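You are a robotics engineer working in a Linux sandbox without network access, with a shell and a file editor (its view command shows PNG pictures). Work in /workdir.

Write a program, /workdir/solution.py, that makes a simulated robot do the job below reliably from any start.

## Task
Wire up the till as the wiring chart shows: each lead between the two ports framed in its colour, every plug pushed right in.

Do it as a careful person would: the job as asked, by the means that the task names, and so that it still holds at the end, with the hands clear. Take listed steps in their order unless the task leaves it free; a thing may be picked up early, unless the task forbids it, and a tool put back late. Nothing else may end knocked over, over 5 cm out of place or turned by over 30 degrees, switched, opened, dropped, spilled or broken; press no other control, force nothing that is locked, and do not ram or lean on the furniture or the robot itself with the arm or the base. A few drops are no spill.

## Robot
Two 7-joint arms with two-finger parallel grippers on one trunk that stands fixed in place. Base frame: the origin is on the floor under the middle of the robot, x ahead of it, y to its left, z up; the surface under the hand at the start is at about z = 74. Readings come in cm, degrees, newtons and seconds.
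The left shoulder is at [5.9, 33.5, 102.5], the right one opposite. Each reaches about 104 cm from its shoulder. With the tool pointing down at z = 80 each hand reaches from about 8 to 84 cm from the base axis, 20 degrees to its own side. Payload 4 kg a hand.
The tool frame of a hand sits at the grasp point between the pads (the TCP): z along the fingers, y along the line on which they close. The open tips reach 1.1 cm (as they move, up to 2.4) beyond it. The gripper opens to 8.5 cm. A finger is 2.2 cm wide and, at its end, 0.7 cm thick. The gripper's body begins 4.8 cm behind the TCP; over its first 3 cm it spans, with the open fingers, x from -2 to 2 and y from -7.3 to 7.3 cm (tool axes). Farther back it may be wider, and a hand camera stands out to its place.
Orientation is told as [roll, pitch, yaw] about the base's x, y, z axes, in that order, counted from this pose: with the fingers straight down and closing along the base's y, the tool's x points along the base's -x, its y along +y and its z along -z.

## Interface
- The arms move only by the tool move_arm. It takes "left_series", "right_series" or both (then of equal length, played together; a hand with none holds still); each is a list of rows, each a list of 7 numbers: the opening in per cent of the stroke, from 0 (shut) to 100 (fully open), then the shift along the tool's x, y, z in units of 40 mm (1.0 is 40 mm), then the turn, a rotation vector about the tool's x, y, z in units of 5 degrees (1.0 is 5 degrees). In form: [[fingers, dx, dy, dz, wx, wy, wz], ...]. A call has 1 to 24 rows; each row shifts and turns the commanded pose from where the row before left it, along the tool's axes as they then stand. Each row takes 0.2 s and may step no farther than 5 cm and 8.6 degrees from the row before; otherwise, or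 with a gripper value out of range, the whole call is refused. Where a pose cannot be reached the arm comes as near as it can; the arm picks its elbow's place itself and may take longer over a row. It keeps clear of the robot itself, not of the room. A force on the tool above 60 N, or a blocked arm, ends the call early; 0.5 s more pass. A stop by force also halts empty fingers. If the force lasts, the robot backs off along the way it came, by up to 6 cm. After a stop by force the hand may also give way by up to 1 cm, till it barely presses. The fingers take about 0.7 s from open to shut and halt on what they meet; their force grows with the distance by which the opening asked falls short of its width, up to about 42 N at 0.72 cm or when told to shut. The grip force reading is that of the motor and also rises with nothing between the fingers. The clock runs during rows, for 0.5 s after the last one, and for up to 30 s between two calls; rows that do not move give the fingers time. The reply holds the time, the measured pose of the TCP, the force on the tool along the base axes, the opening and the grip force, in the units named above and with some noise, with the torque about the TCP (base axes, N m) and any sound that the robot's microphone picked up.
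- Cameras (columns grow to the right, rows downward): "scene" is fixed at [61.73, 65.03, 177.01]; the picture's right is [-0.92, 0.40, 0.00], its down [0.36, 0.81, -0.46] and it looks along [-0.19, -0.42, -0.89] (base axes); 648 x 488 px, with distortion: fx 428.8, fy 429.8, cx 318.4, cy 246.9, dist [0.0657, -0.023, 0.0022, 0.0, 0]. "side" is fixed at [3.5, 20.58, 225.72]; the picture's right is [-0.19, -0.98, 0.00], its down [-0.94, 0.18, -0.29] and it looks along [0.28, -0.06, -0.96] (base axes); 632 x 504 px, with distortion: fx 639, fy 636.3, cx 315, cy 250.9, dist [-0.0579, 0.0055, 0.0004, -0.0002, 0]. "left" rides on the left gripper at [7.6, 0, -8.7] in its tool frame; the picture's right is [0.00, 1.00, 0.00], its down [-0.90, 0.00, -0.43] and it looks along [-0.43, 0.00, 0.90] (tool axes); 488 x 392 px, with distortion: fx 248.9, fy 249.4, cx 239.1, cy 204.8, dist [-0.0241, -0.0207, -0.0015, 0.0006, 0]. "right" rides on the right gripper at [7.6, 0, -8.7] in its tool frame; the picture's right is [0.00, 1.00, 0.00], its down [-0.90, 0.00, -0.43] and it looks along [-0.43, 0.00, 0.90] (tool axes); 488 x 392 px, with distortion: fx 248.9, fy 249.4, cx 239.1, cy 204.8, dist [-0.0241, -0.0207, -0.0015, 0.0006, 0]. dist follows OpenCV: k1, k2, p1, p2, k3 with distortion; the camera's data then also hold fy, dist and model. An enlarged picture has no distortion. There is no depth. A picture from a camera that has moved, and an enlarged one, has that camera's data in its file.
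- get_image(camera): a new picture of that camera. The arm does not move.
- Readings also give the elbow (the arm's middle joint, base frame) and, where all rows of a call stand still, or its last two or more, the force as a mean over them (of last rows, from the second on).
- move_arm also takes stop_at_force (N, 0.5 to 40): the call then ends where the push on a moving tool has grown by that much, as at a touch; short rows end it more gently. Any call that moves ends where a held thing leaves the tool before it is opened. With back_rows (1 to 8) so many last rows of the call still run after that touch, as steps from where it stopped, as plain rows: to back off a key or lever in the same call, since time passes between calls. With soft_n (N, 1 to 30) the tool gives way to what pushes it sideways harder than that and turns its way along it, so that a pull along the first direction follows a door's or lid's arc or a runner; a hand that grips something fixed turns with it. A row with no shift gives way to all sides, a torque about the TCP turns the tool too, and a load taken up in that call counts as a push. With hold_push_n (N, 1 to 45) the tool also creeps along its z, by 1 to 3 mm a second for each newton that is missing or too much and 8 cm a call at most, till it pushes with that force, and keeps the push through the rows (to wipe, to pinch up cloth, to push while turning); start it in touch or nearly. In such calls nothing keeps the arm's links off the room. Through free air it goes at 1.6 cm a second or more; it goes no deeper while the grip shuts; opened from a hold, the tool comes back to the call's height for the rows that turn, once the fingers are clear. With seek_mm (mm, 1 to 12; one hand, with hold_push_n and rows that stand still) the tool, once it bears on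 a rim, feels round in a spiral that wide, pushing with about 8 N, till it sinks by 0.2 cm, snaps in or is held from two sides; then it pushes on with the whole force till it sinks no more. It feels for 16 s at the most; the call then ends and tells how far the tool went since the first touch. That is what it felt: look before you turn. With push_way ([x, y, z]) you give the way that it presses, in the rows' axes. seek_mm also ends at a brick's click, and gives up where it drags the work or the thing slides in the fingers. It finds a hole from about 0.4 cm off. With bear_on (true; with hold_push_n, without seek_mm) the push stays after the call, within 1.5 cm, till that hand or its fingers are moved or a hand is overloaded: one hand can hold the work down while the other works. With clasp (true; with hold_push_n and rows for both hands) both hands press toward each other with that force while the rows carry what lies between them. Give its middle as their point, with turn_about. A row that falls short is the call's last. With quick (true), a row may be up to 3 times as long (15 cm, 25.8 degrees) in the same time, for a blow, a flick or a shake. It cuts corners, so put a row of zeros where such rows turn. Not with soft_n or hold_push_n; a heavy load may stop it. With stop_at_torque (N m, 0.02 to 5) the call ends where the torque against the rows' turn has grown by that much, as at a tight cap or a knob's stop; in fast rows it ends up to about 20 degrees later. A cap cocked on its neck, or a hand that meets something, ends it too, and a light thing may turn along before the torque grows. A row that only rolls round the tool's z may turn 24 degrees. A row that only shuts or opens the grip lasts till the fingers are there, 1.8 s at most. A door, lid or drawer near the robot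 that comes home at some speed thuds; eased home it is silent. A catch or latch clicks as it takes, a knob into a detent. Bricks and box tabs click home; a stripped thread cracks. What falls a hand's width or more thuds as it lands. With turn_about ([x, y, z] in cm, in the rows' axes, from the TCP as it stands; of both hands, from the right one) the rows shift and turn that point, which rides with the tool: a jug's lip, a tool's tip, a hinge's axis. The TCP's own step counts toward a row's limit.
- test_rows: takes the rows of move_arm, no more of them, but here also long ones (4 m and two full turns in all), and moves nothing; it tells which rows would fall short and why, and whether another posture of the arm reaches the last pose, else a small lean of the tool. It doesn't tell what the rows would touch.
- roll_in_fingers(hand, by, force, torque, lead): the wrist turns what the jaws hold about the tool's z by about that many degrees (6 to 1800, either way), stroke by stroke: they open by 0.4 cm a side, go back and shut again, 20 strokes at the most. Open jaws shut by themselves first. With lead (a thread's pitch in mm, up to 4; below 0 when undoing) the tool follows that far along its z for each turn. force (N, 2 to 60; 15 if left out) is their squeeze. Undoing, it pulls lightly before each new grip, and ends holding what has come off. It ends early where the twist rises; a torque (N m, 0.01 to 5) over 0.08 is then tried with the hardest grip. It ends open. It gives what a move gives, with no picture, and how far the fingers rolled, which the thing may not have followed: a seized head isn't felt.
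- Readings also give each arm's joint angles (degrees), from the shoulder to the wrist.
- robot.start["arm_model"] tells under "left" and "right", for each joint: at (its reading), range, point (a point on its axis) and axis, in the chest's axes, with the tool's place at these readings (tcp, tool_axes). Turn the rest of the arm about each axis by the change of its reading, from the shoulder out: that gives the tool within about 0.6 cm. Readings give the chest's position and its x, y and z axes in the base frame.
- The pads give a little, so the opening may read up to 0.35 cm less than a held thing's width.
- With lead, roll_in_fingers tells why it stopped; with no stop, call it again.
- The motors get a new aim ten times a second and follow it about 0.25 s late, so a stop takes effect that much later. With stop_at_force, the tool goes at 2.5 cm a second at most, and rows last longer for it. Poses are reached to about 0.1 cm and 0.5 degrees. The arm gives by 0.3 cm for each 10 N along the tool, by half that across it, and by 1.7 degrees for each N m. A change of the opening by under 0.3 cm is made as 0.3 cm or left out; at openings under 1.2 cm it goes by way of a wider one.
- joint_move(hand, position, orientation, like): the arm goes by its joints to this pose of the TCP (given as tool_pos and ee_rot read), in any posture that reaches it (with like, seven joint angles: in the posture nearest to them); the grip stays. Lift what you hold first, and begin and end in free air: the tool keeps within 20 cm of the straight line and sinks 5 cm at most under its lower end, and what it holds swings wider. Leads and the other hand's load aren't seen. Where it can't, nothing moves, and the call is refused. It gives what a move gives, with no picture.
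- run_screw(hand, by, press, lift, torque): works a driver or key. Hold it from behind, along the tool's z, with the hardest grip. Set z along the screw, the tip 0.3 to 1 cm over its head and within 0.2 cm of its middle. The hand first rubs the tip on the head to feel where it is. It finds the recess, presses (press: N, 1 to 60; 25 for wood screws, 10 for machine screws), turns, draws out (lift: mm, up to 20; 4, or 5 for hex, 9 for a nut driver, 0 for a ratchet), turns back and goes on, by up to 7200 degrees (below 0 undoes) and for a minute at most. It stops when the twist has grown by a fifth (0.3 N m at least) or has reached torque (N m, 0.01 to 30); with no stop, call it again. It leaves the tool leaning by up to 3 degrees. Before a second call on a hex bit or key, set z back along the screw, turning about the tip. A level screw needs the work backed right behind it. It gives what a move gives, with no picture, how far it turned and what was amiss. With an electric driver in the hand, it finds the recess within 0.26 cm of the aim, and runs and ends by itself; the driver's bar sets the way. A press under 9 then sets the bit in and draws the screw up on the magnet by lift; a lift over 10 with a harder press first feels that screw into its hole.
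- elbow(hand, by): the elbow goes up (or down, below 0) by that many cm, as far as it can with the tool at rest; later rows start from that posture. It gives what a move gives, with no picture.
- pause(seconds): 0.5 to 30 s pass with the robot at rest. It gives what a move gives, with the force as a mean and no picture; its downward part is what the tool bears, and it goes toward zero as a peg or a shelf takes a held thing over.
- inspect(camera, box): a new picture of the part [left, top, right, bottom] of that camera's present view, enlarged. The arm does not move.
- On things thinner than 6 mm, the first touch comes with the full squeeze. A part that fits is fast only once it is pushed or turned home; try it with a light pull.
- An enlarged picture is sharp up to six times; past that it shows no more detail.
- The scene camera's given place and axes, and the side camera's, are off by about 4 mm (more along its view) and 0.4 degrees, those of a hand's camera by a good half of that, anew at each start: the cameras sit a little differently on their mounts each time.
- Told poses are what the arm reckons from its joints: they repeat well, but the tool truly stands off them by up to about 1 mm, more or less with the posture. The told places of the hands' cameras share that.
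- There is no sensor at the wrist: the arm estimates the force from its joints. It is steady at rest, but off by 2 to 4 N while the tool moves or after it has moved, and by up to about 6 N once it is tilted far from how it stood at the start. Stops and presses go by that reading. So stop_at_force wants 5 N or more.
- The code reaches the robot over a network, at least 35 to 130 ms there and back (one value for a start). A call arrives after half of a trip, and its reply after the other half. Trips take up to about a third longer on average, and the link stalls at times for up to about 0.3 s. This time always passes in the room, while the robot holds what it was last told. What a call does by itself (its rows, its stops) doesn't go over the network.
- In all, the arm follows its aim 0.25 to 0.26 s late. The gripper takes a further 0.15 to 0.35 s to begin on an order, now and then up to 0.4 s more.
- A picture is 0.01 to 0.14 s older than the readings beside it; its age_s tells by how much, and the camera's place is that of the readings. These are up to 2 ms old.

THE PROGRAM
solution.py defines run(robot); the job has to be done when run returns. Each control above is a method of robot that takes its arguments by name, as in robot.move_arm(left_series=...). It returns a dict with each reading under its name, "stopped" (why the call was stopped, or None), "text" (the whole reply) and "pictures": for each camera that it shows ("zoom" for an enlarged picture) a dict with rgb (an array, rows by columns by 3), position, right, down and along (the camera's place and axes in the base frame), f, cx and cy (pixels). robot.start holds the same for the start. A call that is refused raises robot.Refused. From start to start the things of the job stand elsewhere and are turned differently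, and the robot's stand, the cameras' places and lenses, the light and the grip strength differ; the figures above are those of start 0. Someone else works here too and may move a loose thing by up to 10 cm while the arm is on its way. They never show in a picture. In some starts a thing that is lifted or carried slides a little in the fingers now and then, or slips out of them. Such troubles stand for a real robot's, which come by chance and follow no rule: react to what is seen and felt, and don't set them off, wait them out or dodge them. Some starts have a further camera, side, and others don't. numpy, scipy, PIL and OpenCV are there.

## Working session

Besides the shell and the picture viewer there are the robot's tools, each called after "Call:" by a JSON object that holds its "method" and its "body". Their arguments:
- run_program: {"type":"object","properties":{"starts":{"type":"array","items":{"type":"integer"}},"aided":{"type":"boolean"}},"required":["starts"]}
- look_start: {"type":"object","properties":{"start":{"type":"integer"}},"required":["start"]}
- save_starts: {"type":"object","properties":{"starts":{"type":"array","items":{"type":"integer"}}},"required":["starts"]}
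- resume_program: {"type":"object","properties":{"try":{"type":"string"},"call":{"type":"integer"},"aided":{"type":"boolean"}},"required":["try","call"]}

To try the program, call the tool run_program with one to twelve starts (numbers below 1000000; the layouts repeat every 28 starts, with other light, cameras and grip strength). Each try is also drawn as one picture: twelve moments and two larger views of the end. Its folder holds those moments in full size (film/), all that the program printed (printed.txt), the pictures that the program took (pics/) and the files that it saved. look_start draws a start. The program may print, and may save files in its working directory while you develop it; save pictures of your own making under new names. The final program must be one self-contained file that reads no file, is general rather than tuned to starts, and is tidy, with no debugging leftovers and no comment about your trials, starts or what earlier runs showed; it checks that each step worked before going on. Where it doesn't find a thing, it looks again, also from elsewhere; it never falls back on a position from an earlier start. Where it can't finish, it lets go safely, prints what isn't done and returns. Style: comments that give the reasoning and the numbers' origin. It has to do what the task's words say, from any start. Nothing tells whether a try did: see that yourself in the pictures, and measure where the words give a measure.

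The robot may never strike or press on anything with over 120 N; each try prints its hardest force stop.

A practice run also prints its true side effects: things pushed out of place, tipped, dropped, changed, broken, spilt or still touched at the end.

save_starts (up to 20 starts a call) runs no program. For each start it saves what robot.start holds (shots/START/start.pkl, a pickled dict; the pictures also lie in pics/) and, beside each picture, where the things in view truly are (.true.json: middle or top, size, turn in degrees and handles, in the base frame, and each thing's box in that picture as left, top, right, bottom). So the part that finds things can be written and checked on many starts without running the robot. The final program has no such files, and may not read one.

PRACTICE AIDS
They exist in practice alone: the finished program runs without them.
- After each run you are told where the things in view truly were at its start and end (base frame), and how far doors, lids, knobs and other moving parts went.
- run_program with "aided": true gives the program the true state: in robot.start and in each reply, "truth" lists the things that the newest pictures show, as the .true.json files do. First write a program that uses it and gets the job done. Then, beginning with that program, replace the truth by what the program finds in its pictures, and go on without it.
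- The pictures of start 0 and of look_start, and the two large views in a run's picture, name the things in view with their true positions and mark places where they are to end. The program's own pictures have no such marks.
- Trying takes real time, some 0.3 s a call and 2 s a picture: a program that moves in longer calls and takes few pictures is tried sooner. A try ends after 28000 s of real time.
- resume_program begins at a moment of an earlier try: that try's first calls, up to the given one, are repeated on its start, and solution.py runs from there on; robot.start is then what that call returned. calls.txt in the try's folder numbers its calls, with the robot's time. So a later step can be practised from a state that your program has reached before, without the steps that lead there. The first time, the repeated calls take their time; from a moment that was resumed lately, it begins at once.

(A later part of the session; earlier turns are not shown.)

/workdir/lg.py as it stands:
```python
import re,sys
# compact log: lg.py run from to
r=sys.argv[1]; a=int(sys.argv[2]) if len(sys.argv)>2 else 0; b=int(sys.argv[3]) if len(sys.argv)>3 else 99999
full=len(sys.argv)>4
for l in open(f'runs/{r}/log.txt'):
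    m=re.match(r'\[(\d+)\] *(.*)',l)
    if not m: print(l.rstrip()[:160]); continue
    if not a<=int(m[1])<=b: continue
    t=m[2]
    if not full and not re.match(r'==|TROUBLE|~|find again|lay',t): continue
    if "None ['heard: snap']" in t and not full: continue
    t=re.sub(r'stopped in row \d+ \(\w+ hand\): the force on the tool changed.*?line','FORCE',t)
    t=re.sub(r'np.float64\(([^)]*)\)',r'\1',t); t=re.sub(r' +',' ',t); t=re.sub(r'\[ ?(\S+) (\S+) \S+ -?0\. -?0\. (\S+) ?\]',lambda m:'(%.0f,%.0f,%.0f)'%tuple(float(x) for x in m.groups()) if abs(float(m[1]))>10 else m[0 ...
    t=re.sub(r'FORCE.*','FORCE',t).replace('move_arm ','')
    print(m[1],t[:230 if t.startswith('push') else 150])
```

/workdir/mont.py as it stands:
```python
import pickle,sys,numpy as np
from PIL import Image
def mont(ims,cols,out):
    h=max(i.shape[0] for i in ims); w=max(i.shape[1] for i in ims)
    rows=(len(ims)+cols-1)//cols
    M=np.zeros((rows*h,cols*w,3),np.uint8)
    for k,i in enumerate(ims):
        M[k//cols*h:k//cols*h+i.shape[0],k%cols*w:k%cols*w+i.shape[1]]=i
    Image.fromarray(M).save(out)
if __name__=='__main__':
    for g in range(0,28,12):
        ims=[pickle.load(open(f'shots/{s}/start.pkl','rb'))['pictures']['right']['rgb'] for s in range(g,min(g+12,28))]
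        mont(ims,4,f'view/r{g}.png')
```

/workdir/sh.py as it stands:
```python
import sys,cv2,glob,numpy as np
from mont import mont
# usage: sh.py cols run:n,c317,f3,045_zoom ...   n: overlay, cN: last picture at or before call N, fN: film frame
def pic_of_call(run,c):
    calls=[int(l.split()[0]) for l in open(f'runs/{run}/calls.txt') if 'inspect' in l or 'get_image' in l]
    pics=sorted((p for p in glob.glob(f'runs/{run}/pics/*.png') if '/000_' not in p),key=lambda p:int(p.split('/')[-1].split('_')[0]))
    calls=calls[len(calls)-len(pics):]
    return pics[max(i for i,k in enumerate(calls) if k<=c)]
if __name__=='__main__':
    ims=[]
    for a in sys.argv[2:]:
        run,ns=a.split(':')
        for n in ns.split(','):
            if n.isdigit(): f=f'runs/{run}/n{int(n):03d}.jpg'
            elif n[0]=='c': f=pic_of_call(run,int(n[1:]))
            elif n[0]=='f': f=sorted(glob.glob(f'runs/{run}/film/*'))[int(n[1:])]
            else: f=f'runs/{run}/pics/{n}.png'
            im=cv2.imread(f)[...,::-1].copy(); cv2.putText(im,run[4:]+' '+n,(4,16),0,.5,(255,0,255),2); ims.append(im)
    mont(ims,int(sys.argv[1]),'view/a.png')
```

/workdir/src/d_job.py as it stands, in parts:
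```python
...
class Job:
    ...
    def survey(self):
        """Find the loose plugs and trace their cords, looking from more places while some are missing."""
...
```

Call:
{"method": "run_program", "body": {"starts": [189,187,178,174,169,171,190,191,193,173,185,170]}}

```text
start 189: the program ran to its end; ended at 829 s after 706 calls; force stops 0; side effects: none; picture: runs/034_start189/film.png
truly, at the start (base frame, cm): yellow lead middle [40.3, 4.5, 74.3]; yellow plug middle [54.5, 5.2, 74.6], turned -62.0 degrees; yellow plug middle [47.7, 16.4, 74.5], turned -59.0 degrees; blue lead middle [35.9, 27.8, 74.3]; blue plug middle [48.5, 22.3, 74.7], turned -92.0 degrees; blue plug middle [48.9, 32.3, 74.7], turned -92.0 degrees; green lead middle [40.8, -1.0, 74.4]; green plug middle [55.5, -5.0, 74.5], turned -122.0 degrees; green plug middle [46.6, -11.1, 74.5], turned -115.0 degrees; red lead middle [41.2, 5.7, 74.6]; red plug middle [54.1, 10.0, 74.6], turned -92.0 degrees; red plug middle [54.1, 0.1, 74.7], turned -92.0 degrees; white lead middle [40.7, -27.6, 74.3]; white plug middle [53.6, -23.5, 74.6], turned -94.0 degrees; white plug middle [52.9, -33.5, 74.6], turned -94.0 degrees; receipt printer middle [68.0, 28.5, 79.9], turned -90.0 degrees
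truly, at the end (base frame, cm): yellow lead middle [49.0, 27.0, 76.0]; yellow plug middle [59.9, 16.0, 78.1], turned -90.0 degrees; yellow plug middle [59.9, 40.7, 78.0], turned -89.0 degrees; blue lead middle [48.8, 21.7, 75.6]; blue plug middle [60.1, 10.5, 78.0], turned -91.0 degrees; blue plug middle [60.1, 28.5, 78.0], turned -90.0 degrees; green lead middle [48.6, -6.4, 75.9]; green plug middle [59.9, 5.0, 78.0], turned -90.0 degrees; green plug middle [59.7, -15.5, 77.9], turned -90.0 degrees; red lead middle [49.3, -9.6, 76.1]; red plug middle [60.2, -0.5, 78.0], turned -90.0 degrees; red plug middle [59.9, -24.3, 78.0], turned -95.0 degrees; white lead middle [49.7, -21.0, 76.0]; white plug middle [59.8, -6.1, 78.0], turned -88.0 degrees; white plug middle [59.8, -36.2, 78.0], turned -94.0 degrees; price display middle [67.8, -24.9, 84.4], turned -94.0 degrees
All ten plugs were seen to be right in.

start 187: the program ran to its end; ended at 1517 s after 1369 calls; force stops 0; side effects: none; picture: runs/034_start187/film.png
truly, at the start (base frame, cm): yellow lead middle [28.0, 5.8, 74.3]; yellow plug middle [41.5, 4.0, 74.5], turned -76.0 degrees; yellow plug middle [39.1, 13.7, 74.5], turned -76.0 degrees; blue lead middle [26.8, 30.3, 74.3]; blue plug middle [36.0, 20.1, 74.7], turned -117.0 degrees; blue plug middle [40.5, 29.1, 74.7], turned -117.0 degrees; green lead middle [29.5, -19.3, 74.4]; green plug middle [42.9, -19.4, 74.5], turned -111.0 degrees; green plug middle [39.6, -28.6, 74.5], turned -112.0 degrees; red lead middle [30.8, -9.8, 74.4]; red plug middle [42.7, -2.4, 74.6], turned -77.0 degrees; red plug middle [44.3, -12.3, 74.6], turned -79.0 degrees; white lead middle [30.5, -47.7, 74.3]; white plug middle [39.8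, -37.9, 74.6], turned -65.0 degrees; white plug middle [44.0, -46.9, 74.6], turned -65.0 degrees; price display middle [58.0, -35.3, 84.4], turned -90.0 degrees
truly, at the end (base frame, cm): yellow lead middle [38.4, 17.9, 76.1]; yellow plug middle [49.9, 6.0, 78.0], turned -91.0 degrees; yellow plug middle [49.7, 30.2, 78.0], turned -86.0 degrees; blue lead middle [37.8, 9.9, 75.9]; blue plug middle [50.1, 0.5, 78.0], turned -91.0 degrees; blue plug middle [49.7, 18.6, 78.0], turned -94.0 degrees; green lead middle [38.8, -17.2, 75.5]; green plug middle [49.9, -5.0, 78.0], turned -90.0 degrees; green plug middle [49.9, -25.6, 78.0], turned -90.0 degrees; red lead middle [38.9, -20.2, 75.7]; red plug middle [50.2, -35.3, 78.0], turned -91.0 degrees; red plug middle [47.4, -3.1, 74.6], turned 122.0 degrees; white lead middle [39.6, -30.6, 76.0]; white plug middle [49.9, -16.1, 78.0], turned -89.0 degrees; white plug middle [49.9, -45.1, 78.0], turned -92.0 degrees; receipt printer middle [57.6, 18.0, 79.9], turned -94.0 degrees
Not done: no plug was seen right in at the red port at y = -11.

start 178: the program ran to its end; ended at 771 s after 615 calls; force stops 0; side effects: none; picture: runs/034_start178/film.png
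truly, at the start (base frame, cm): yellow lead middle [46.2, -0.2, 74.5]; yellow plug middle [60.1, -0.3, 74.5], turned -70.0 degrees; yellow plug middle [55.6, 9.4, 74.6], turned -67.0 degrees; blue lead middle [36.3, 22.6, 74.2]; blue plug middle [48.5, 16.4, 74.7], turned -96.0 degrees; blue plug middle [49.5, 26.3, 74.7], turned -96.0 degrees; green lead middle [44.8, -34.3, 74.3]; green plug middle [54.1, -24.5, 74.5], turned -65.0 degrees; green plug middle [58.3, -33.5, 74.5], turned -65.0 degrees; red lead middle [45.5, 1.5, 74.3]; red plug middle [59.1, 4.1, 74.6], turned -96.0 degrees; red plug middle [57.2, -5.6, 74.6], turned -101.0 degrees; white lead middle [42.1, -43.1, 74.4]; white plug middle [54.6, -37.8, 74.7], turned -90.0 degrees; white plug middle [54.9, -47.9, 74.6], turned -89.0 degrees; card terminal middle [72.3, -30.0, 77.6], turned -88.0 degrees
truly, at the end (base frame, cm): yellow lead middle [53.8, 14.5, 76.0]; yellow plug middle [64.9, 1.7, 78.0], turned -93.0 degrees; yellow plug middle [64.8, 27.3, 78.0], turned -88.0 degrees; blue lead middle [52.9, 4.6, 75.8]; blue plug middle [65.1, -3.9, 78.0], turned -92.0 degrees; blue plug middle [65.1, 13.9, 78.0], turned -89.0 degrees; green lead middle [53.2, -19.8, 75.7]; green plug middle [64.9, -9.4, 78.0], turned -90.0 degrees; green plug middle [64.9, -30.0, 78.0], turned -90.0 degrees; red lead middle [53.9, -27.7, 76.0]; red plug middle [65.2, -14.9, 78.1], turned -90.0 degrees; red plug middle [65.2, -40.3, 78.0], turned -90.0 degrees; white lead middle [54.5, -34.9, 75.9]; white plug middle [64.9, -20.5, 78.0], turned -88.0 degrees; white plug middle [64.7, -50.0, 78.0], turned -97.0 degrees; receipt printer middle [73.1, 14.0, 79.9], turned -90.0 degrees
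All ten plugs were seen to be right in.

start 174: the program ran to its end; ended at 809 s after 674 calls; force stops 0; side effects: none; picture: runs/034_start174/film.png
truly, at the start (base frame, cm): yellow lead middle [26.9, 11.3, 74.3]; yellow plug middle [38.9, 4.9, 74.5], turned -96.0 degrees; yellow plug middle [40.0, 14.8, 74.5], turned -96.0 degrees; blue lead middle [32.3, 33.8, 74.3]; blue plug middle [39.3, 22.0, 74.7], turned -128.0 degrees; blue plug middle [45.5, 29.8, 74.7], turned -128.0 degrees; green lead middle [28.6, -19.1, 74.3]; green plug middle [42.7, -14.2, 74.5], turned -88.0 degrees; green plug middle [39.6, -23.7, 74.6], turned -82.0 degrees; red lead middle [30.9, -4.9, 74.3]; red plug middle [43.9, -0.4, 74.6], turned -92.0 degrees; red plug middle [43.6, -10.4, 74.6], turned -92.0 degrees; white lead middle [31.2, -30.3, 74.4]; white plug middle [44.3, -28.6, 74.6], turned -104.0 degrees; white plug middle [42.6, -38.4, 74.6], turned -103.0 degrees; receipt printer middle [55.9, 18.8, 79.9], turned -89.0 degrees
truly, at the end (base frame, cm): yellow lead middle [38.6, 18.4, 76.0]; yellow plug middle [49.9, 6.1, 78.0], turned -92.0 degrees; yellow plug middle [49.6, 31.2, 78.0], turned -83.0 degrees; blue lead middle [38.0, 9.7, 76.0]; blue plug middle [50.1, 0.5, 78.0], turned -90.0 degrees; blue plug middle [50.1, 18.9, 78.0], turned -89.0 degrees; green lead middle [38.8, -14.8, 76.4]; green plug middle [49.9, -5.1, 78.0], turned -88.0 degrees; green plug middle [49.9, -25.4, 78.1], turned -91.0 degrees; red lead middle [38.8, -18.1, 76.7]; red plug middle [50.2, -10.5, 78.0], turned -90.0 degrees; red plug middle [49.3, -32.9, 78.0], turned -103.0 degrees; white lead middle [40.0, -29.3, 75.6]; white plug middle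 [49.9, -16.0, 78.0], turned -90.0 degrees; white plug middle [49.7, -45.2, 78.0], turned -95.0 degrees; price display middle [57.1, -34.6, 84.4], turned -103.0 degrees
All ten plugs were seen to be right in.

start 169: the program ran to its end; ended at 809 s after 701 calls; force stops 0; side effects: none; picture: runs/034_start169/film.png
truly, at the start (base frame, cm): yellow lead middle [33.1, 2.3, 74.4]; yellow plug middle [47.0, 3.2, 74.5], turned -69.0 degrees; yellow plug middle [42.3, 11.8, 74.5], turned -67.0 degrees; blue lead middle [31.2, 29.1, 74.3]; blue plug middle [41.8, 20.4, 74.7], turned -108.0 degrees; blue plug middle [44.9, 29.9, 74.7], turned -108.0 degrees; green lead middle [26.4, -8.7, 74.4]; green plug middle [39.6, -10.6, 74.5], turned -116.0 degrees; green plug middle [34.9, -19.5, 74.5], turned -118.0 degrees; red lead middle [35.7, -13.3, 74.4]; red plug middle [46.9, -7.6, 74.6], turned -74.0 degrees; red plug middle [49.8, -17.2, 74.6], turned -73.0 degrees; white lead middle [37.5, -38.1, 74.3]; white plug middle [50.7, -34.9, 74.6], turned -98.0 degrees; white plug middle [49.3, -44.8, 74.6], turned -98.0 degrees; receipt printer middle [60.4, 12.1, 79.9], turned -88.0 degrees
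truly, at the end (base frame, cm): yellow lead middle [45.4, 13.3, 77.4]; yellow plug middle [54.9, 26.5, 78.0], turned -90.0 degrees; yellow plug middle [54.9, 0.3, 78.0], turned -91.0 degrees; blue lead middle [42.8, 3.3, 75.9]; blue plug middle [55.1, -5.2, 78.0], turned -91.0 degrees; blue plug middle [55.1, 12.1, 78.0], turned -89.0 degrees; green lead middle [43.7, -18.3, 75.8]; green plug middle [54.9, -10.6, 78.0], turned -93.0 degrees; green plug middle [54.9, -30.4, 78.0], turned -92.0 degrees; red lead middle [43.8, -27.1, 76.0]; red plug middle [55.2, -16.3, 78.0], turned -90.0 degrees; red plug middle [55.2, -40.3, 78.0], turned -90.0 degrees; white lead middle [44.4, -35.9, 75.8]; white plug middle [54.9, -21.8, 78.0], turned -88.0 degrees; white plug middle [54.9, -50.0, 78.0], turned -91.0 degrees; receipt printer middle [63.1, 12.2, 79.9], turned -90.0 degrees
All ten plugs were seen to be right in.

start 171: the program ran to its end; ended at 1794 s after 1455 calls; force stops 0; side effects: none; picture: runs/034_start171/film.png
truly, at the start (base frame, cm): yellow lead middle [34.2, 15.9, 74.3]; yellow plug middle [43.8, 6.2, 74.5], turned -112.0 degrees; yellow plug middle [47.6, 15.4, 74.5], turned -111.0 degrees; blue lead middle [39.2, 42.8, 74.3]; blue plug middle [51.8, 37.2, 74.7], turned -93.0 degrees; blue plug middle [52.3, 47.2, 74.7], turned -93.0 degrees; green lead middle [41.8, -9.6, 74.3]; green plug middle [55.3, -8.7, 74.5], turned -108.0 degrees; green plug middle [52.3, -18.3, 74.5], turned -108.0 degrees; red lead middle [39.7, 15.6, 74.4]; red plug middle [51.6, 21.8, 74.6], turned -89.0 degrees; red plug middle [53.5, 10.9, 74.6], turned -87.0 degrees; white lead middle [39.9, -34.9, 74.3]; white plug middle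 [51.4, -27.6, 74.6], turned -79.0 degrees; white plug middle [53.3, -37.5, 74.6], turned -79.0 degrees; receipt printer middle [67.0, 28.9, 79.9], turned -90.0 degrees
truly, at the end (base frame, cm): yellow lead middle [25.2, 11.0, 3.0]; yellow plug middle [20.1, -1.4, 5.2], turned -40.0 degrees; yellow plug middle [17.7, 3.4, 5.1], turned -7.0 degrees; blue lead middle [48.0, 19.7, 75.9]; blue plug middle [60.1, 10.5, 78.0], turned -90.0 degrees; blue plug middle [60.1, 29.0, 78.0], turned -90.0 degrees; green lead middle [48.2, -5.5, 75.7]; green plug middle [59.9, 5.0, 78.0], turned -90.0 degrees; green plug middle [59.9, -15.5, 77.9], turned -90.0 degrees; red lead middle [48.8, -12.9, 76.1]; red plug middle [60.2, -0.5, 78.0], turned -90.0 degrees; red plug middle [60.2, -25.3, 78.0], turned -90.0 degrees; white lead middle [49.6, -20.4, 75.9]; white plug middle [60.0, -6.0, 78.0], turned -89.0 degrees; white plug middle [59.9, -34.9, 78.0], turned -90.0 degrees; receipt printer middle [68.1, 29.0, 79.9], turned -90.0 degrees
Not done: no plug was seen right in at the yellow port at y = 16; no plug was seen right in at the yellow port at y = 41.

start 190: the program ran to its end; ended at 668 s after 593 calls; force stops 0; side effects: none; picture: runs/034_start190/film.png
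truly, at the start (base frame, cm): yellow lead middle [43.6, 7.1, 74.3]; yellow plug middle [56.2, 1.9, 74.5], turned -91.0 degrees; yellow plug middle [56.3, 11.9, 74.5], turned -91.0 degrees; blue lead middle [40.9, 13.5, 74.4]; blue plug middle [53.7, 8.4, 74.7], turned -91.0 degrees; blue plug middle [53.7, 18.4, 74.7], turned -90.0 degrees; green lead middle [38.7, -9.3, 74.4]; green plug middle [52.3, -9.7, 74.6], turned -110.0 degrees; green plug middle [48.5, -18.5, 74.6], turned -111.0 degrees; red lead middle [48.2, -11.5, 74.3]; red plug middle [60.3, -4.9, 74.6], turned -83.0 degrees; red plug middle [61.7, -14.8, 74.6], turned -82.0 degrees; white lead middle [43.6, -43.2, 74.3]; white plug middle [56.0, -37.6, 74.6], turned -88.0 degrees; white plug middle [56.4, -47.6, 74.6], turned -88.0 degrees; receipt printer middle [70.5, 13.5, 79.9], turned -87.0 degrees
truly, at the end (base frame, cm): yellow lead middle [53.0, 12.5, 76.1]; yellow plug middle [64.9, 1.2, 78.0], turned -91.0 degrees; yellow plug middle [64.1, 24.9, 78.0], turned -82.0 degrees; blue lead middle [52.9, 4.9, 75.9]; blue plug middle [65.1, -4.3, 78.0], turned -92.0 degrees; blue plug middle [65.1, 13.4, 78.0], turned -89.0 degrees; green lead middle [53.1, -19.9, 75.8]; green plug middle [64.9, -9.9, 78.0], turned -89.0 degrees; green plug middle [64.9, -29.9, 78.0], turned -92.0 degrees; red lead middle [53.8, -27.8, 76.1]; red plug middle [65.2, -15.3, 78.0], turned -90.0 degrees; red plug middle [65.2, -40.3, 78.0], turned -90.0 degrees; white lead middle [54.7, -35.4, 75.9]; white plug middle [65.0, -20.9, 78.0], turned -89.0 degrees; white plug middle [64.9, -50.0, 78.0], turned -90.0 degrees; receipt printer middle [73.1, 13.4, 79.9], turned -90.0 degrees
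All ten plugs were seen to be right in.

start 191: the program ran to its end; ended at 791 s after 687 calls; force stops 0; side effects: none; picture: runs/034_start191/film.png
truly, at the start (base frame, cm): yellow lead middle [33.1, 20.4, 74.4]; yellow plug middle [46.4, 15.4, 74.6], turned -85.0 degrees; yellow plug middle [44.9, 25.4, 74.5], turned -95.0 degrees; blue lead middle [36.4, 32.0, 74.4]; blue plug middle [49.9, 34.0, 74.7], turned -65.0 degrees; blue plug middle [45.2, 42.5, 74.7], turned -60.0 degrees; green lead middle [42.3, -15.5, 74.3]; green plug middle [53.9, -8.5, 74.5], turned -81.0 degrees; green plug middle [55.5, -18.4, 74.5], turned -81.0 degrees; red lead middle [41.5, 10.3, 74.4]; red plug middle [55.4, 10.7, 74.6], turned -109.0 degrees; red plug middle [52.0, 1.3, 74.6], turned -111.0 degrees; white lead middle [32.4, -22.7, 74.3]; white plug middle [43.2, -14.3, 74.7], turned -72.0 degrees; white plug middle [45.9, -23.9, 74.6], turned -74.0 degrees; receipt printer middle [65.8, 29.0, 79.9], turned -91.0 degrees
truly, at the end (base frame, cm): yellow lead middle [49.2, 29.1, 76.0]; yellow plug middle [59.9, 15.8, 78.0], turned -91.0 degrees; yellow plug middle [59.6, 42.7, 78.0], turned -82.0 degrees; blue lead middle [48.0, 19.7, 75.8]; blue plug middle [60.1, 10.4, 78.0], turned -92.0 degrees; blue plug middle [60.1, 28.9, 78.0], turned -89.0 degrees; green lead middle [48.2, -5.3, 75.8]; green plug middle [59.9, 4.8, 78.0], turned -89.0 degrees; green plug middle [59.9, -15.5, 77.9], turned -90.0 degrees; red lead middle [48.7, -12.6, 76.0]; red plug middle [60.2, -0.7, 78.0], turned -90.0 degrees; red plug middle [60.2, -25.3, 78.0], turned -90.0 degrees; white lead middle [49.6, -21.0, 75.9]; white plug middle [60.0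, -6.2, 78.0], turned -89.0 degrees; white plug middle [59.8, -35.9, 77.9], turned -95.0 degrees; receipt printer middle [68.1, 28.9, 79.9], turned -90.0 degrees
All ten plugs were seen to be right in.

start 193: the program ran to its end; ended at 1632 s after 1394 calls; force stops 0; side effects: none; picture: runs/034_start193/film.png
truly, at the start (base frame, cm): yellow lead middle [31.6, 3.9, 74.4]; yellow plug middle [44.8, 1.5, 74.5], turned -83.0 degrees; yellow plug middle [43.1, 11.2, 74.5], turned -82.0 degrees; blue lead middle [30.9, 30.4, 74.3]; blue plug middle [44.3, 33.7, 74.7], turned -55.0 degrees; blue plug middle [38.5, 41.9, 74.7], turned -55.0 degrees; green lead middle [28.7, -19.9, 74.3]; green plug middle [38.7, -10.7, 74.5], turned -69.0 degrees; green plug middle [42.3, -20.1, 74.5], turned -69.0 degrees; red lead middle [31.8, 2.7, 74.4]; red plug middle [45.5, 6.0, 74.6], turned -91.0 degrees; red plug middle [43.7, -3.9, 74.6], turned -96.0 degrees; white lead middle [30.6, -33.0, 74.3]; white plug middle [44.2, -31.9, 74.6], turned -107.0 degrees; white plug middle [41.3, -41.4, 74.6], turned -107.0 degrees; receipt printer middle [56.7, 23.4, 79.9], turned -87.0 degrees
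truly, at the end (base frame, cm): yellow lead middle [39.1, 22.4, 75.9]; yellow plug middle [49.9, 10.8, 78.0], turned -90.0 degrees; yellow plug middle [49.6, 36.7, 78.0], turned -84.0 degrees; blue lead middle [38.7, 16.8, 75.9]; blue plug middle [50.1, 5.4, 78.0], turned -92.0 degrees; blue plug middle [50.1, 23.6, 78.0], turned -92.0 degrees; green lead middle [38.2, -10.4, 75.8]; green plug middle [49.9, -0.2, 78.0], turned -89.0 degrees; green plug middle [49.9, -20.5, 78.0], turned -90.0 degrees; red lead middle [37.9, -16.7, 76.0]; red plug middle [50.2, -5.6, 78.0], turned -91.0 degrees; red plug middle [48.9, -28.9, 78.0], turned -93.0 degrees; white lead middle [39.5, -25.5, 76.0]; white plug middle [50.0, -11.2, 78.0], turned -89.0 degrees; white plug middle [49.9, -40.0, 78.0], turned -91.0 degrees; price display middle [56.9, -29.3, 84.4], turned -93.0 degrees
All ten plugs were seen to be right in.

start 173: the program ran to its end; ended at 637 s after 567 calls; force stops 0; side effects: none; picture: runs/034_start173/film.png
truly, at the start (base frame, cm): yellow lead middle [42.2, 16.5, 74.3]; yellow plug middle [55.7, 15.0, 74.5], turned -75.0 degrees; yellow plug middle [53.1, 24.6, 74.5], turned -75.0 degrees; blue lead middle [37.7, 34.6, 74.3]; blue plug middle [51.3, 36.7, 74.7], turned -60.0 degrees; blue plug middle [46.3, 45.4, 74.7], turned -60.0 degrees; green lead middle [33.3, -10.7, 74.3]; green plug middle [45.2, -4.8, 74.6], turned -89.0 degrees; green plug middle [46.5, -15.3, 74.6], turned -88.0 degrees; red lead middle [41.4, -10.2, 74.4]; red plug middle [49.1, 1.3, 74.6], turned -56.0 degrees; red plug middle [54.7, -7.0, 74.6], turned -53.0 degrees; white lead middle [40.5, -13.6, 74.4]; white plug middle [54.3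, -14.5, 74.7], turned -112.0 degrees; white plug middle [49.6, -23.2, 74.6], turned -115.0 degrees; receipt printer middle [68.0, 28.5, 79.9], turned -90.0 degrees
truly, at the end (base frame, cm): yellow lead middle [49.4, 26.6, 76.0]; yellow plug middle [59.9, 16.0, 78.0], turned -91.0 degrees; yellow plug middle [59.9, 40.6, 78.0], turned -89.0 degrees; blue lead middle [48.3, 20.6, 75.8]; blue plug middle [60.1, 10.5, 78.0], turned -91.0 degrees; blue plug middle [60.1, 28.5, 78.0], turned -90.0 degrees; green lead middle [48.2, -5.1, 75.8]; green plug middle [59.9, 5.0, 78.0], turned -90.0 degrees; green plug middle [59.9, -15.5, 78.0], turned -90.0 degrees; red lead middle [50.4, -10.6, 77.0]; red plug middle [60.1, -0.5, 78.0], turned -90.0 degrees; red plug middle [59.7, -23.3, 78.0], turned -99.0 degrees; white lead middle [49.7, -19.6, 76.2]; white plug middle [59.7, -6.1, 78.0], turned -88.0 degrees; white plug middle [60.0, -34.6, 78.0], turned -117.0 degrees; price display middle [67.6, -24.5, 84.4], turned -98.0 degrees
All ten plugs were seen to be right in.

start 185: the program ran to its end; ended at 840 s after 738 calls; force stops 0; side effects: none; picture: runs/034_start185/film.png
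truly, at the start (base frame, cm): yellow lead middle [31.7, 1.8, 74.2]; yellow plug middle [45.3, 1.7, 74.5], turned -69.0 degrees; yellow plug middle [41.7, 11.0, 74.5], turned -69.0 degrees; blue lead middle [29.6, 24.3, 74.1]; blue plug middle [41.3, 17.1, 74.7], turned -100.0 degrees; blue plug middle [43.1, 26.9, 74.7], turned -100.0 degrees; green lead middle [38.8, -26.4, 74.4]; green plug middle [46.6, -15.3, 74.5], turned -57.0 degrees; green plug middle [52.1, -23.7, 74.5], turned -57.0 degrees; red lead middle [43.0, 7.1, 74.6]; red plug middle [56.4, 4.7, 74.6], turned -122.0 degrees; red plug middle [51.2, -3.8, 74.6], turned -122.0 degrees; white lead middle [32.2, -34.3, 74.3]; white plug middle [42.1, -24.9, 74.6], turned -68.0 degrees; white plug middle [45.8, -34.2, 74.6], turned -68.0 degrees; card terminal middle [68.0, -20.5, 77.6], turned -90.0 degrees
truly, at the end (base frame, cm): yellow lead middle [48.7, 23.9, 76.2]; yellow plug middle [59.8, 11.6, 78.0], turned -93.0 degrees; yellow plug middle [59.9, 36.5, 78.0], turned -89.0 degrees; blue lead middle [47.8, 17.2, 76.0]; blue plug middle [59.8, 6.1, 78.0], turned -92.0 degrees; blue plug middle [59.4, 24.0, 78.0], turned -91.0 degrees; green lead middle [48.8, -10.9, 75.7]; green plug middle [59.5, 0.6, 78.0], turned -92.0 degrees; green plug middle [59.9, -20.5, 77.9], turned -90.0 degrees; red lead middle [48.6, -17.1, 76.1]; red plug middle [59.5, -4.9, 78.0], turned -91.0 degrees; red plug middle [60.2, -30.3, 78.0], turned -90.0 degrees; white lead middle [49.4, -25.2, 75.9]; white plug middle [59.3, -10.5, 78.0], turned -90.0 degrees; white plug middle [59.9, -39.8, 78.0], turned -91.0 degrees; receipt printer middle [67.4, 23.9, 79.9], turned -91.0 degrees
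All ten plugs were seen to be right in.

start 170: the program ran to its end; ended at 746 s after 615 calls; force stops 0; side effects: none; picture: runs/034_start170/film.png
truly, at the start (base frame, cm): yellow lead middle [32.0, 14.2, 74.2]; yellow plug middle [43.6, 7.1, 74.6], turned -100.0 degrees; yellow plug middle [45.3, 17.1, 74.5], turned -100.0 degrees; blue lead middle [37.4, 30.0, 74.3]; blue plug middle [49.0, 22.6, 74.7], turned -101.0 degrees; blue plug middle [50.9, 32.4, 74.7], turned -101.0 degrees; green lead middle [42.1, -17.1, 74.3]; green plug middle [52.6, -8.4, 74.5], turned -72.0 degrees; green plug middle [55.6, -17.9, 74.5], turned -72.0 degrees; red lead middle [39.1, 2.7, 74.3]; red plug middle [51.1, 9.7, 74.6], turned -82.0 degrees; red plug middle [52.7, -0.2, 74.6], turned -81.0 degrees; white lead middle [40.5, -35.6, 74.3]; white plug middle [48.1, -24.3, 74.6], turned -56.0 degrees; white plug middle [53.8, -32.6, 74.6], turned -56.0 degrees; card terminal middle [68.0, -15.5, 77.6], turned -90.0 degrees
truly, at the end (base frame, cm): yellow lead middle [49.3, 23.7, 76.6]; yellow plug middle [59.9, 16.3, 77.9], turned -89.0 degrees; yellow plug middle [59.4, 39.3, 78.0], turned -71.0 degrees; blue lead middle [47.9, 20.6, 76.0]; blue plug middle [60.1, 10.8, 78.0], turned -91.0 degrees; blue plug middle [60.1, 28.5, 78.0], turned -90.0 degrees; green lead middle [48.2, -5.4, 75.7]; green plug middle [59.9, 5.3, 78.0], turned -89.0 degrees; green plug middle [59.9, -15.5, 78.0], turned -90.0 degrees; red lead middle [48.8, -12.8, 76.0]; red plug middle [60.2, -0.2, 78.0], turned -91.0 degrees; red plug middle [60.2, -25.3, 78.0], turned -90.0 degrees; white lead middle [49.7, -20.6, 75.9]; white plug middle [59.9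, -5.8, 78.0], turned -88.0 degrees; white plug middle [59.8, -35.8, 78.0], turned -92.0 degrees; price display middle [68.1, -25.3, 84.4], turned -90.0 degrees
All ten plugs were seen to be right in.
```

```bash
cd /workdir && python lg.py 034_start171 0 520 | cut -c1-170; echo; grep -h "jaws" runs/034_*/log.txt | grep -c "\[\]"; grep -H "jaws" runs/034_*/log.txt | grep -v "\[\]" | sed 's/runs\/034_start//; s/\/log.txt//' | cut -c1-120 | head -50
```

```text
44 == green ('right', -12.0, True) (54,-19,-18) (61,-16,0) 
91 == green ('right', -12.0, True) (57,-9,-12) (61,5,0) 
136 == white ('right', -12.0, True) (55,-37,12) (61,-35,1) 
180 == white ('right', -12.0, True) (53,-27,12) (62,-6,1) 
225 == red ('right', -12.0, True) (55,11,0) (61,-25,0) 
268 == blue ('left', -12.0, True) (53,37,0) (61,11,0) 
311 == blue ('left', -12.0, True) (53,43,66) (60,29,0) 
361 == red ('left', -12.0, True) (46,12,78) (62,-0,0) 
366 == drag red (46,12,78) hidden False hooks {} grips 9 first False 
406 == drag yellow (48,-2,-54) hidden False hooks {'green': -0.29999999999999993} grips 12 first False 
439 ~ None ['heard: thud'] 
464 == red ('right', -12.0, True) (42,-1,78) (62,-0,0) 
481 TROUBLE another lead lies between the fingers and the red one 
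507 == drag red (42,-1,78) hidden False hooks {} grips 12 first True 

146
171:[477] jaws red [('green', -1, 28, 0)]  #83
173:[473] jaws green [('red', -1, 25, 8)]  #89
174:[581] jaws green [('red', 1, 5, 1), ('red', -1, 27, 9)]  #103
185:[284] jaws blue [('red', -1, 2, 0)]  #57
185:[335] jaws red [('green', 1, 1, 7)]  #65
185:[386] jaws yellow [('blue', 1, 8, 0)]  #73
187:[620] jaws red [('green', 1, 15, 0)]  #111
187:[742] jaws red [('green', 1, 13, 0)]  #129
187:[862] jaws red [('green', 1, 18, 0)]  #147
187:[980] jaws red [('green', 1, 19, 0)]  #164
187:[1097] jaws red [('green', 1, 18, 0)]  #181
187:[1215] jaws red [('green', 1, 21, 0)]  #198
187:[1340] jaws red [('green', 1, 18, 0)]  #216
189:[485] jaws yellow [('blue', -1, 4, 6)]  #90
193:[563] jaws yellow [('blue', 1, 7, 0), ('blue', -1, 14, 0)]  #102
```

```bash
cd /workdir && python lg.py 034_start171 400 465 full | cut -c1-220; echo; python lg.py 034_start187 330 760 | cut -c1-130; python sh.py 3 034_start171:c404,c440,83 034_start187:111 034_start185:73 034_start193:102
```

```text
406 survey 2 y(48,-2,-54|1.1|48) r(42,-2,78|1.0|48) y(44,1,-30|1.2|47) #77
406 costs r-2:10.1 y1:28.9g y-2:3.4g 
406 == drag yellow (48,-2,-54) hidden False hooks {'green': -0.29999999999999993} grips 12 first False 
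414 pinch left (41,2,-22) (41,2,-28) 0.13 #78
420 pinch left (39,4,-31) (39,4,-28) 0.00 #79
423 parallax 0.02 
427 jaws yellow [] #80
428 pinched 0.24 [ 1.8 -0.2 1.1] goal (33,20,-71) 
439 ~ None ['heard: thud'] 
463 survey 8 y(28,-52,-90|0.9|4) y(24,-51,-174|0.9|0) r(42,-1,78|1.1|48) #81
463 costs r-1:-1.0 y-51:28.5 y-52:10.5 
464 == red ('right', -12.0, True) (42,-1,78) (62,-0,0) 

343 == green ('right', -12.0, True) (45,-20,-24) (51,-5,-0) 
356 ~ stopped in row 1 (right hand): the held thing left the tool; the commanded pose is now the measured one [] 
360 TROUBLE the right arm stopped: stopped in row 1 (right hand): the held thing left the tool; the commanded pose is now the meas
369 == green ('right', -12.0, True) (44,-18,-18) (51,-5,-0) 
413 == white ('right', -12.0, True) (42,-37,12) (52,-16,-0) 
459 == red ('right', -12.0, True) (44,-2,12) (51,-35,-0) 
509 == drag red (49,-2,30) hidden False hooks {} grips 0 first False 
561 == red None (49,-2,30) (52,-11,-0) 
561 == drag red (50,1,67) hidden True hooks {'blue': -1.0} grips 0 first False 
607 == drag red (48,-3,30) hidden False hooks {} grips 0 first False 
625 TROUBLE another lead lies between the fingers and the red one 
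631 == drag red (49,-2,30) hidden False hooks {} grips 0 first False 
683 == red None (49,-2,30) (52,-11,-0) 
683 == drag red (53,-1,20) hidden True hooks {} grips 0 first False 
729 == drag red (49,-2,30) hidden False hooks {} grips 0 first False 
747 TROUBLE another lead lies between the fingers and the red one 
753 == drag red (49,-2,30) hidden False hooks {} grips 0 first False 
```

View /workdir/view/a.png

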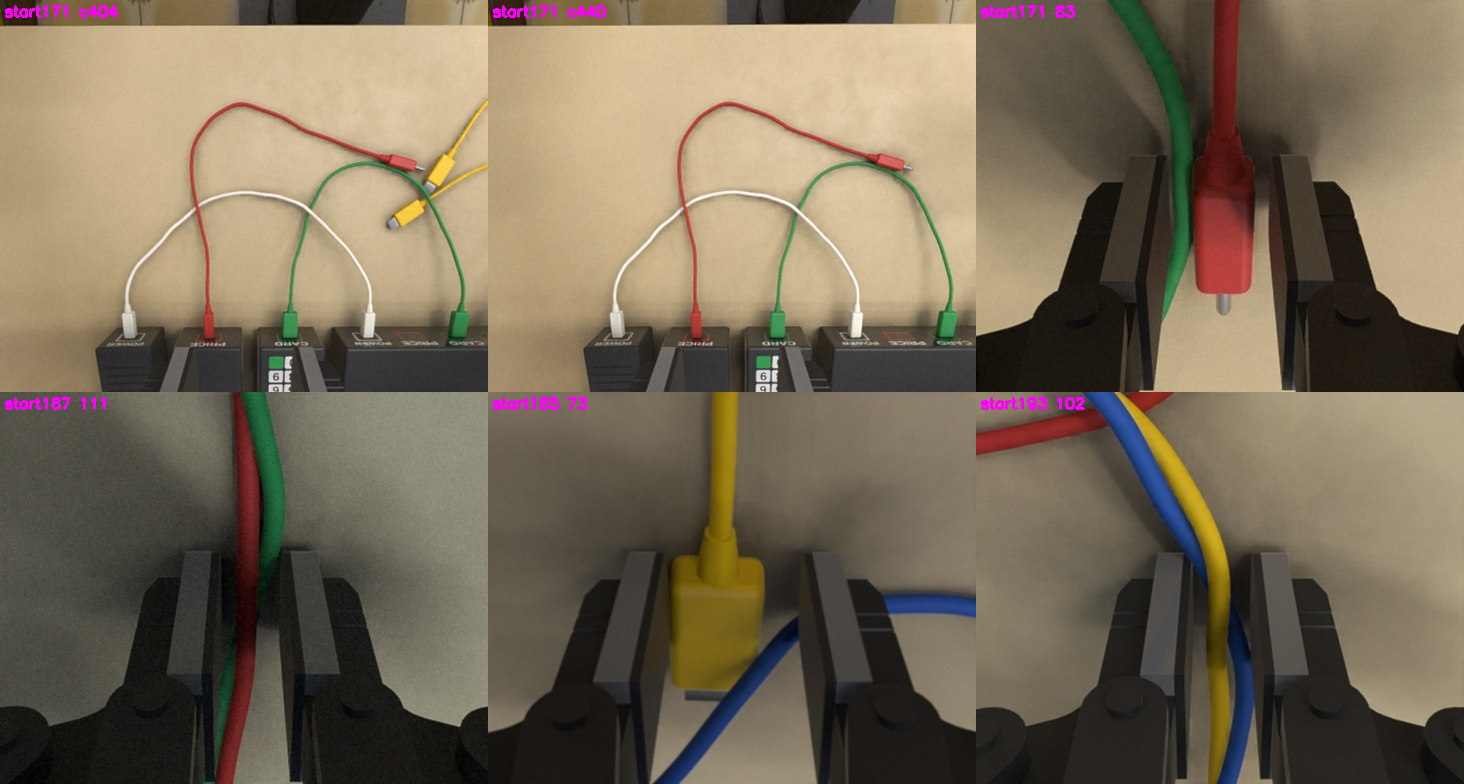

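```bash
cd /workdir && grep -n "survey" runs/034_start187/log.txt | sed -n 9,13p | cut -c1-120; python sh.py 3 034_start171:c406,c436,c445 034_start187:c456,c458,c503,c505 > /dev/null; python - <<'EOF'
import cv2,numpy as np,re
from mont import mont
def sv(run,call):
    best=None
    for l in open(f'runs/{run}/log.txt'):
        m=re.match(r'\[(\d+)\] survey.*#(\d+)',l)
        if m and int(m[1])<=call: best=int(m[2])
    return cv2.imread(f'runs/{run}/n{best:03d}.jpg')[...,::-1]
ims=[sv('034_start171',406)[:,488:],sv('034_start187',459)[:,:488],sv('034_start187',509)[:,:488],sv('034_start187',459)[:,488:],sv('034_start187',509)[:,488:],sv('034_start187',413)[:,:488]]
mont(ims,3,'view/a.png')
EOF
```

```text
109:[366] survey 2 w(42,-37,18|1.2|48) g(44,-18,-18|1.0|48) r(44,-12,18|1.2|46) r(44,-2,12|1.2|47)  #70
122:[412] survey 2 w(42,-37,12|1.2|47) r(44,-2,12|1.1|46) r(48,-2,24|1.2|48)  #78
135:[456] survey 2 r(44,-2,12|1.1|46) r(48,-2,24|1.2|48)  #86
148:[509] survey 2 r(49,-2,30|1.2|48)  #94
167:[607] survey 2 r(48,-3,30|1.2|48)  #109
```

View /workdir/view/a.png

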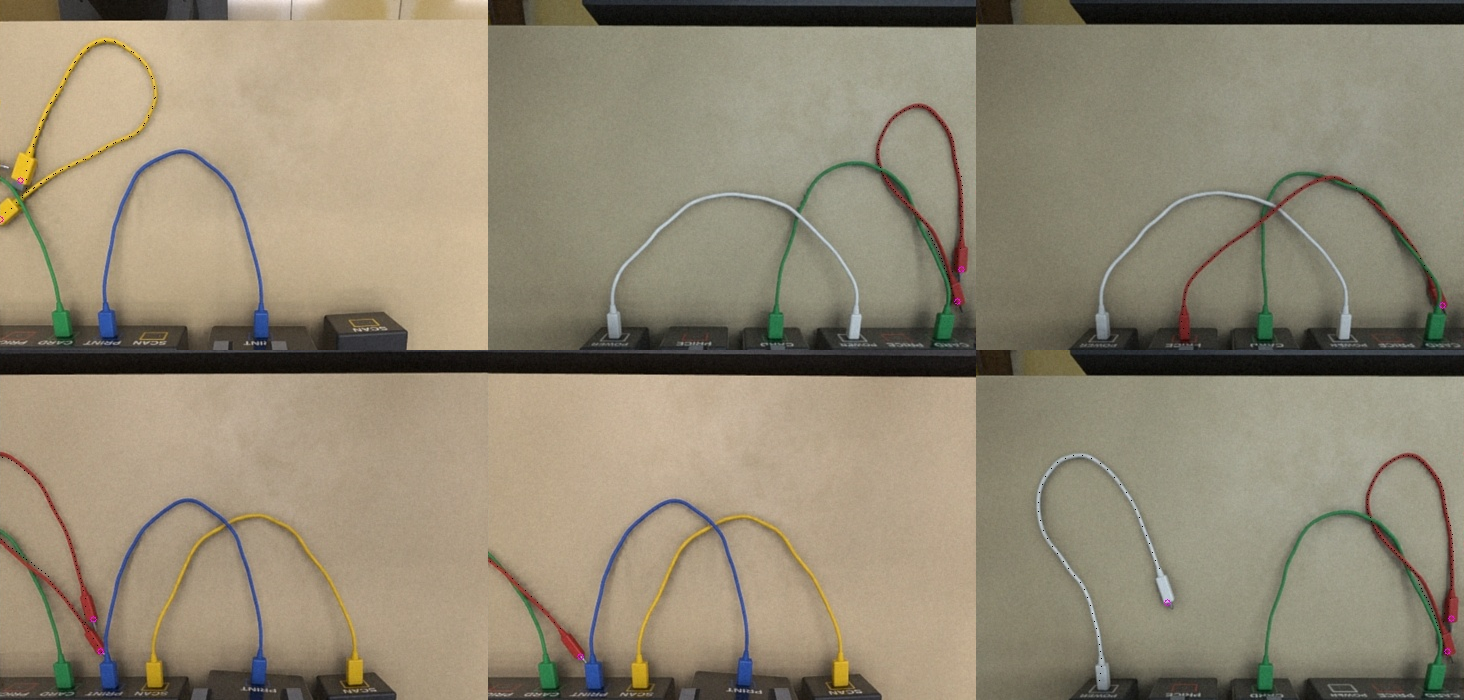

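```bash
cd /workdir && cp solution.py /tmp/keep.py && cat > solution.py <<'EOF'
def run(robot):
    print(robot.start['left_tool_pos'], robot.start['left_ee_rot'])
    box = [150, 150, 450, 376]
    robot.get_image(camera='scene')
    robot.move_arm(left_series=[[14, 0, 0, 0, 0, 0, 0]])
    robot.move_arm(left_series=[[14, 0, 0, -0.4, 0, 0, 0]])
    robot.get_image(camera='scene')
    robot.move_arm(left_series=[[40, 0, 0, -0.4, 0, 0, 0]]*3)
    robot.get_image(camera='scene')
EOF
```

```text
(no output)
```

Call:
{"method": "resume_program", "body": {"try": "034_start171", "call": 432}}

```text
start 171: the program ran to its end; ended at 543 s after 6 calls; force stops 0; side effects: none; picture: runs/035_start171/film.png
truly, at the start (base frame, cm): yellow lead middle [34.2, 15.9, 74.3]; yellow plug middle [43.8, 6.2, 74.5], turned -112.0 degrees; yellow plug middle [47.6, 15.4, 74.5], turned -111.0 degrees; blue lead middle [39.2, 42.8, 74.3]; blue plug middle [51.8, 37.2, 74.7], turned -93.0 degrees; blue plug middle [52.3, 47.2, 74.7], turned -93.0 degrees; green lead middle [41.8, -9.6, 74.3]; green plug middle [55.3, -8.7, 74.5], turned -108.0 degrees; green plug middle [52.3, -18.3, 74.5], turned -108.0 degrees; red lead middle [39.7, 15.6, 74.4]; red plug middle [51.6, 21.8, 74.6], turned -89.0 degrees; red plug middle [53.5, 10.9, 74.6], turned -87.0 degrees; white lead middle [39.9, -34.9, 74.3]; white plug middle [51.4, -27.6, 74.6], turned -79.0 degrees; white plug middle [53.3, -37.5, 74.6], turned -79.0 degrees; receipt printer middle [67.0, 28.9, 79.9], turned -90.0 degrees
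truly, at the end (base frame, cm): yellow lead middle [28.9, 7.6, 65.8]; yellow plug middle [26.0, 12.0, 45.0], turned 150.0 degrees; yellow plug middle [43.7, 2.2, 75.0], turned -92.0 degrees; blue lead middle [48.0, 19.7, 75.9]; blue plug middle [60.1, 10.5, 78.0], turned -90.0 degrees; blue plug middle [60.1, 29.0, 78.0], turned -90.0 degrees; green lead middle [48.2, -5.6, 76.0]; green plug middle [59.9, 5.0, 78.0], turned -90.0 degrees; green plug middle [59.9, -15.5, 78.0], turned -90.0 degrees; red lead middle [42.6, -20.6, 75.0]; red plug middle [41.6, -2.7, 74.6], turned -15.0 degrees; red plug middle [60.2, -25.3, 78.0], turned -90.0 degrees; white lead middle [49.6, -20.4, 76.0]; white plug middle [60.0, -6.0, 78.0], turned -89.0 degrees; white plug middle [59.9, -34.9, 78.0], turned -90.0 degrees; price display middle [68.1, -25.3, 84.4], turned -90.0 degrees
[33.51, 19.98, 76.74] [0.1, 0.0, -71.5]
```

```bash
cd /workdir && python - <<'EOF'
import glob,cv2
from mont import mont
fs=sorted(glob.glob('runs/035_start171/pics/*scene.png'),key=lambda p:int(p.split('/')[-1].split('_')[0]))[-3:]
mont([cv2.resize(cv2.imread(f)[60:400,160:600,::-1],None,fx=1.1,fy=1.1) for f in fs],3,'view/a.png')
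EOF
```

```text
(no output)
```

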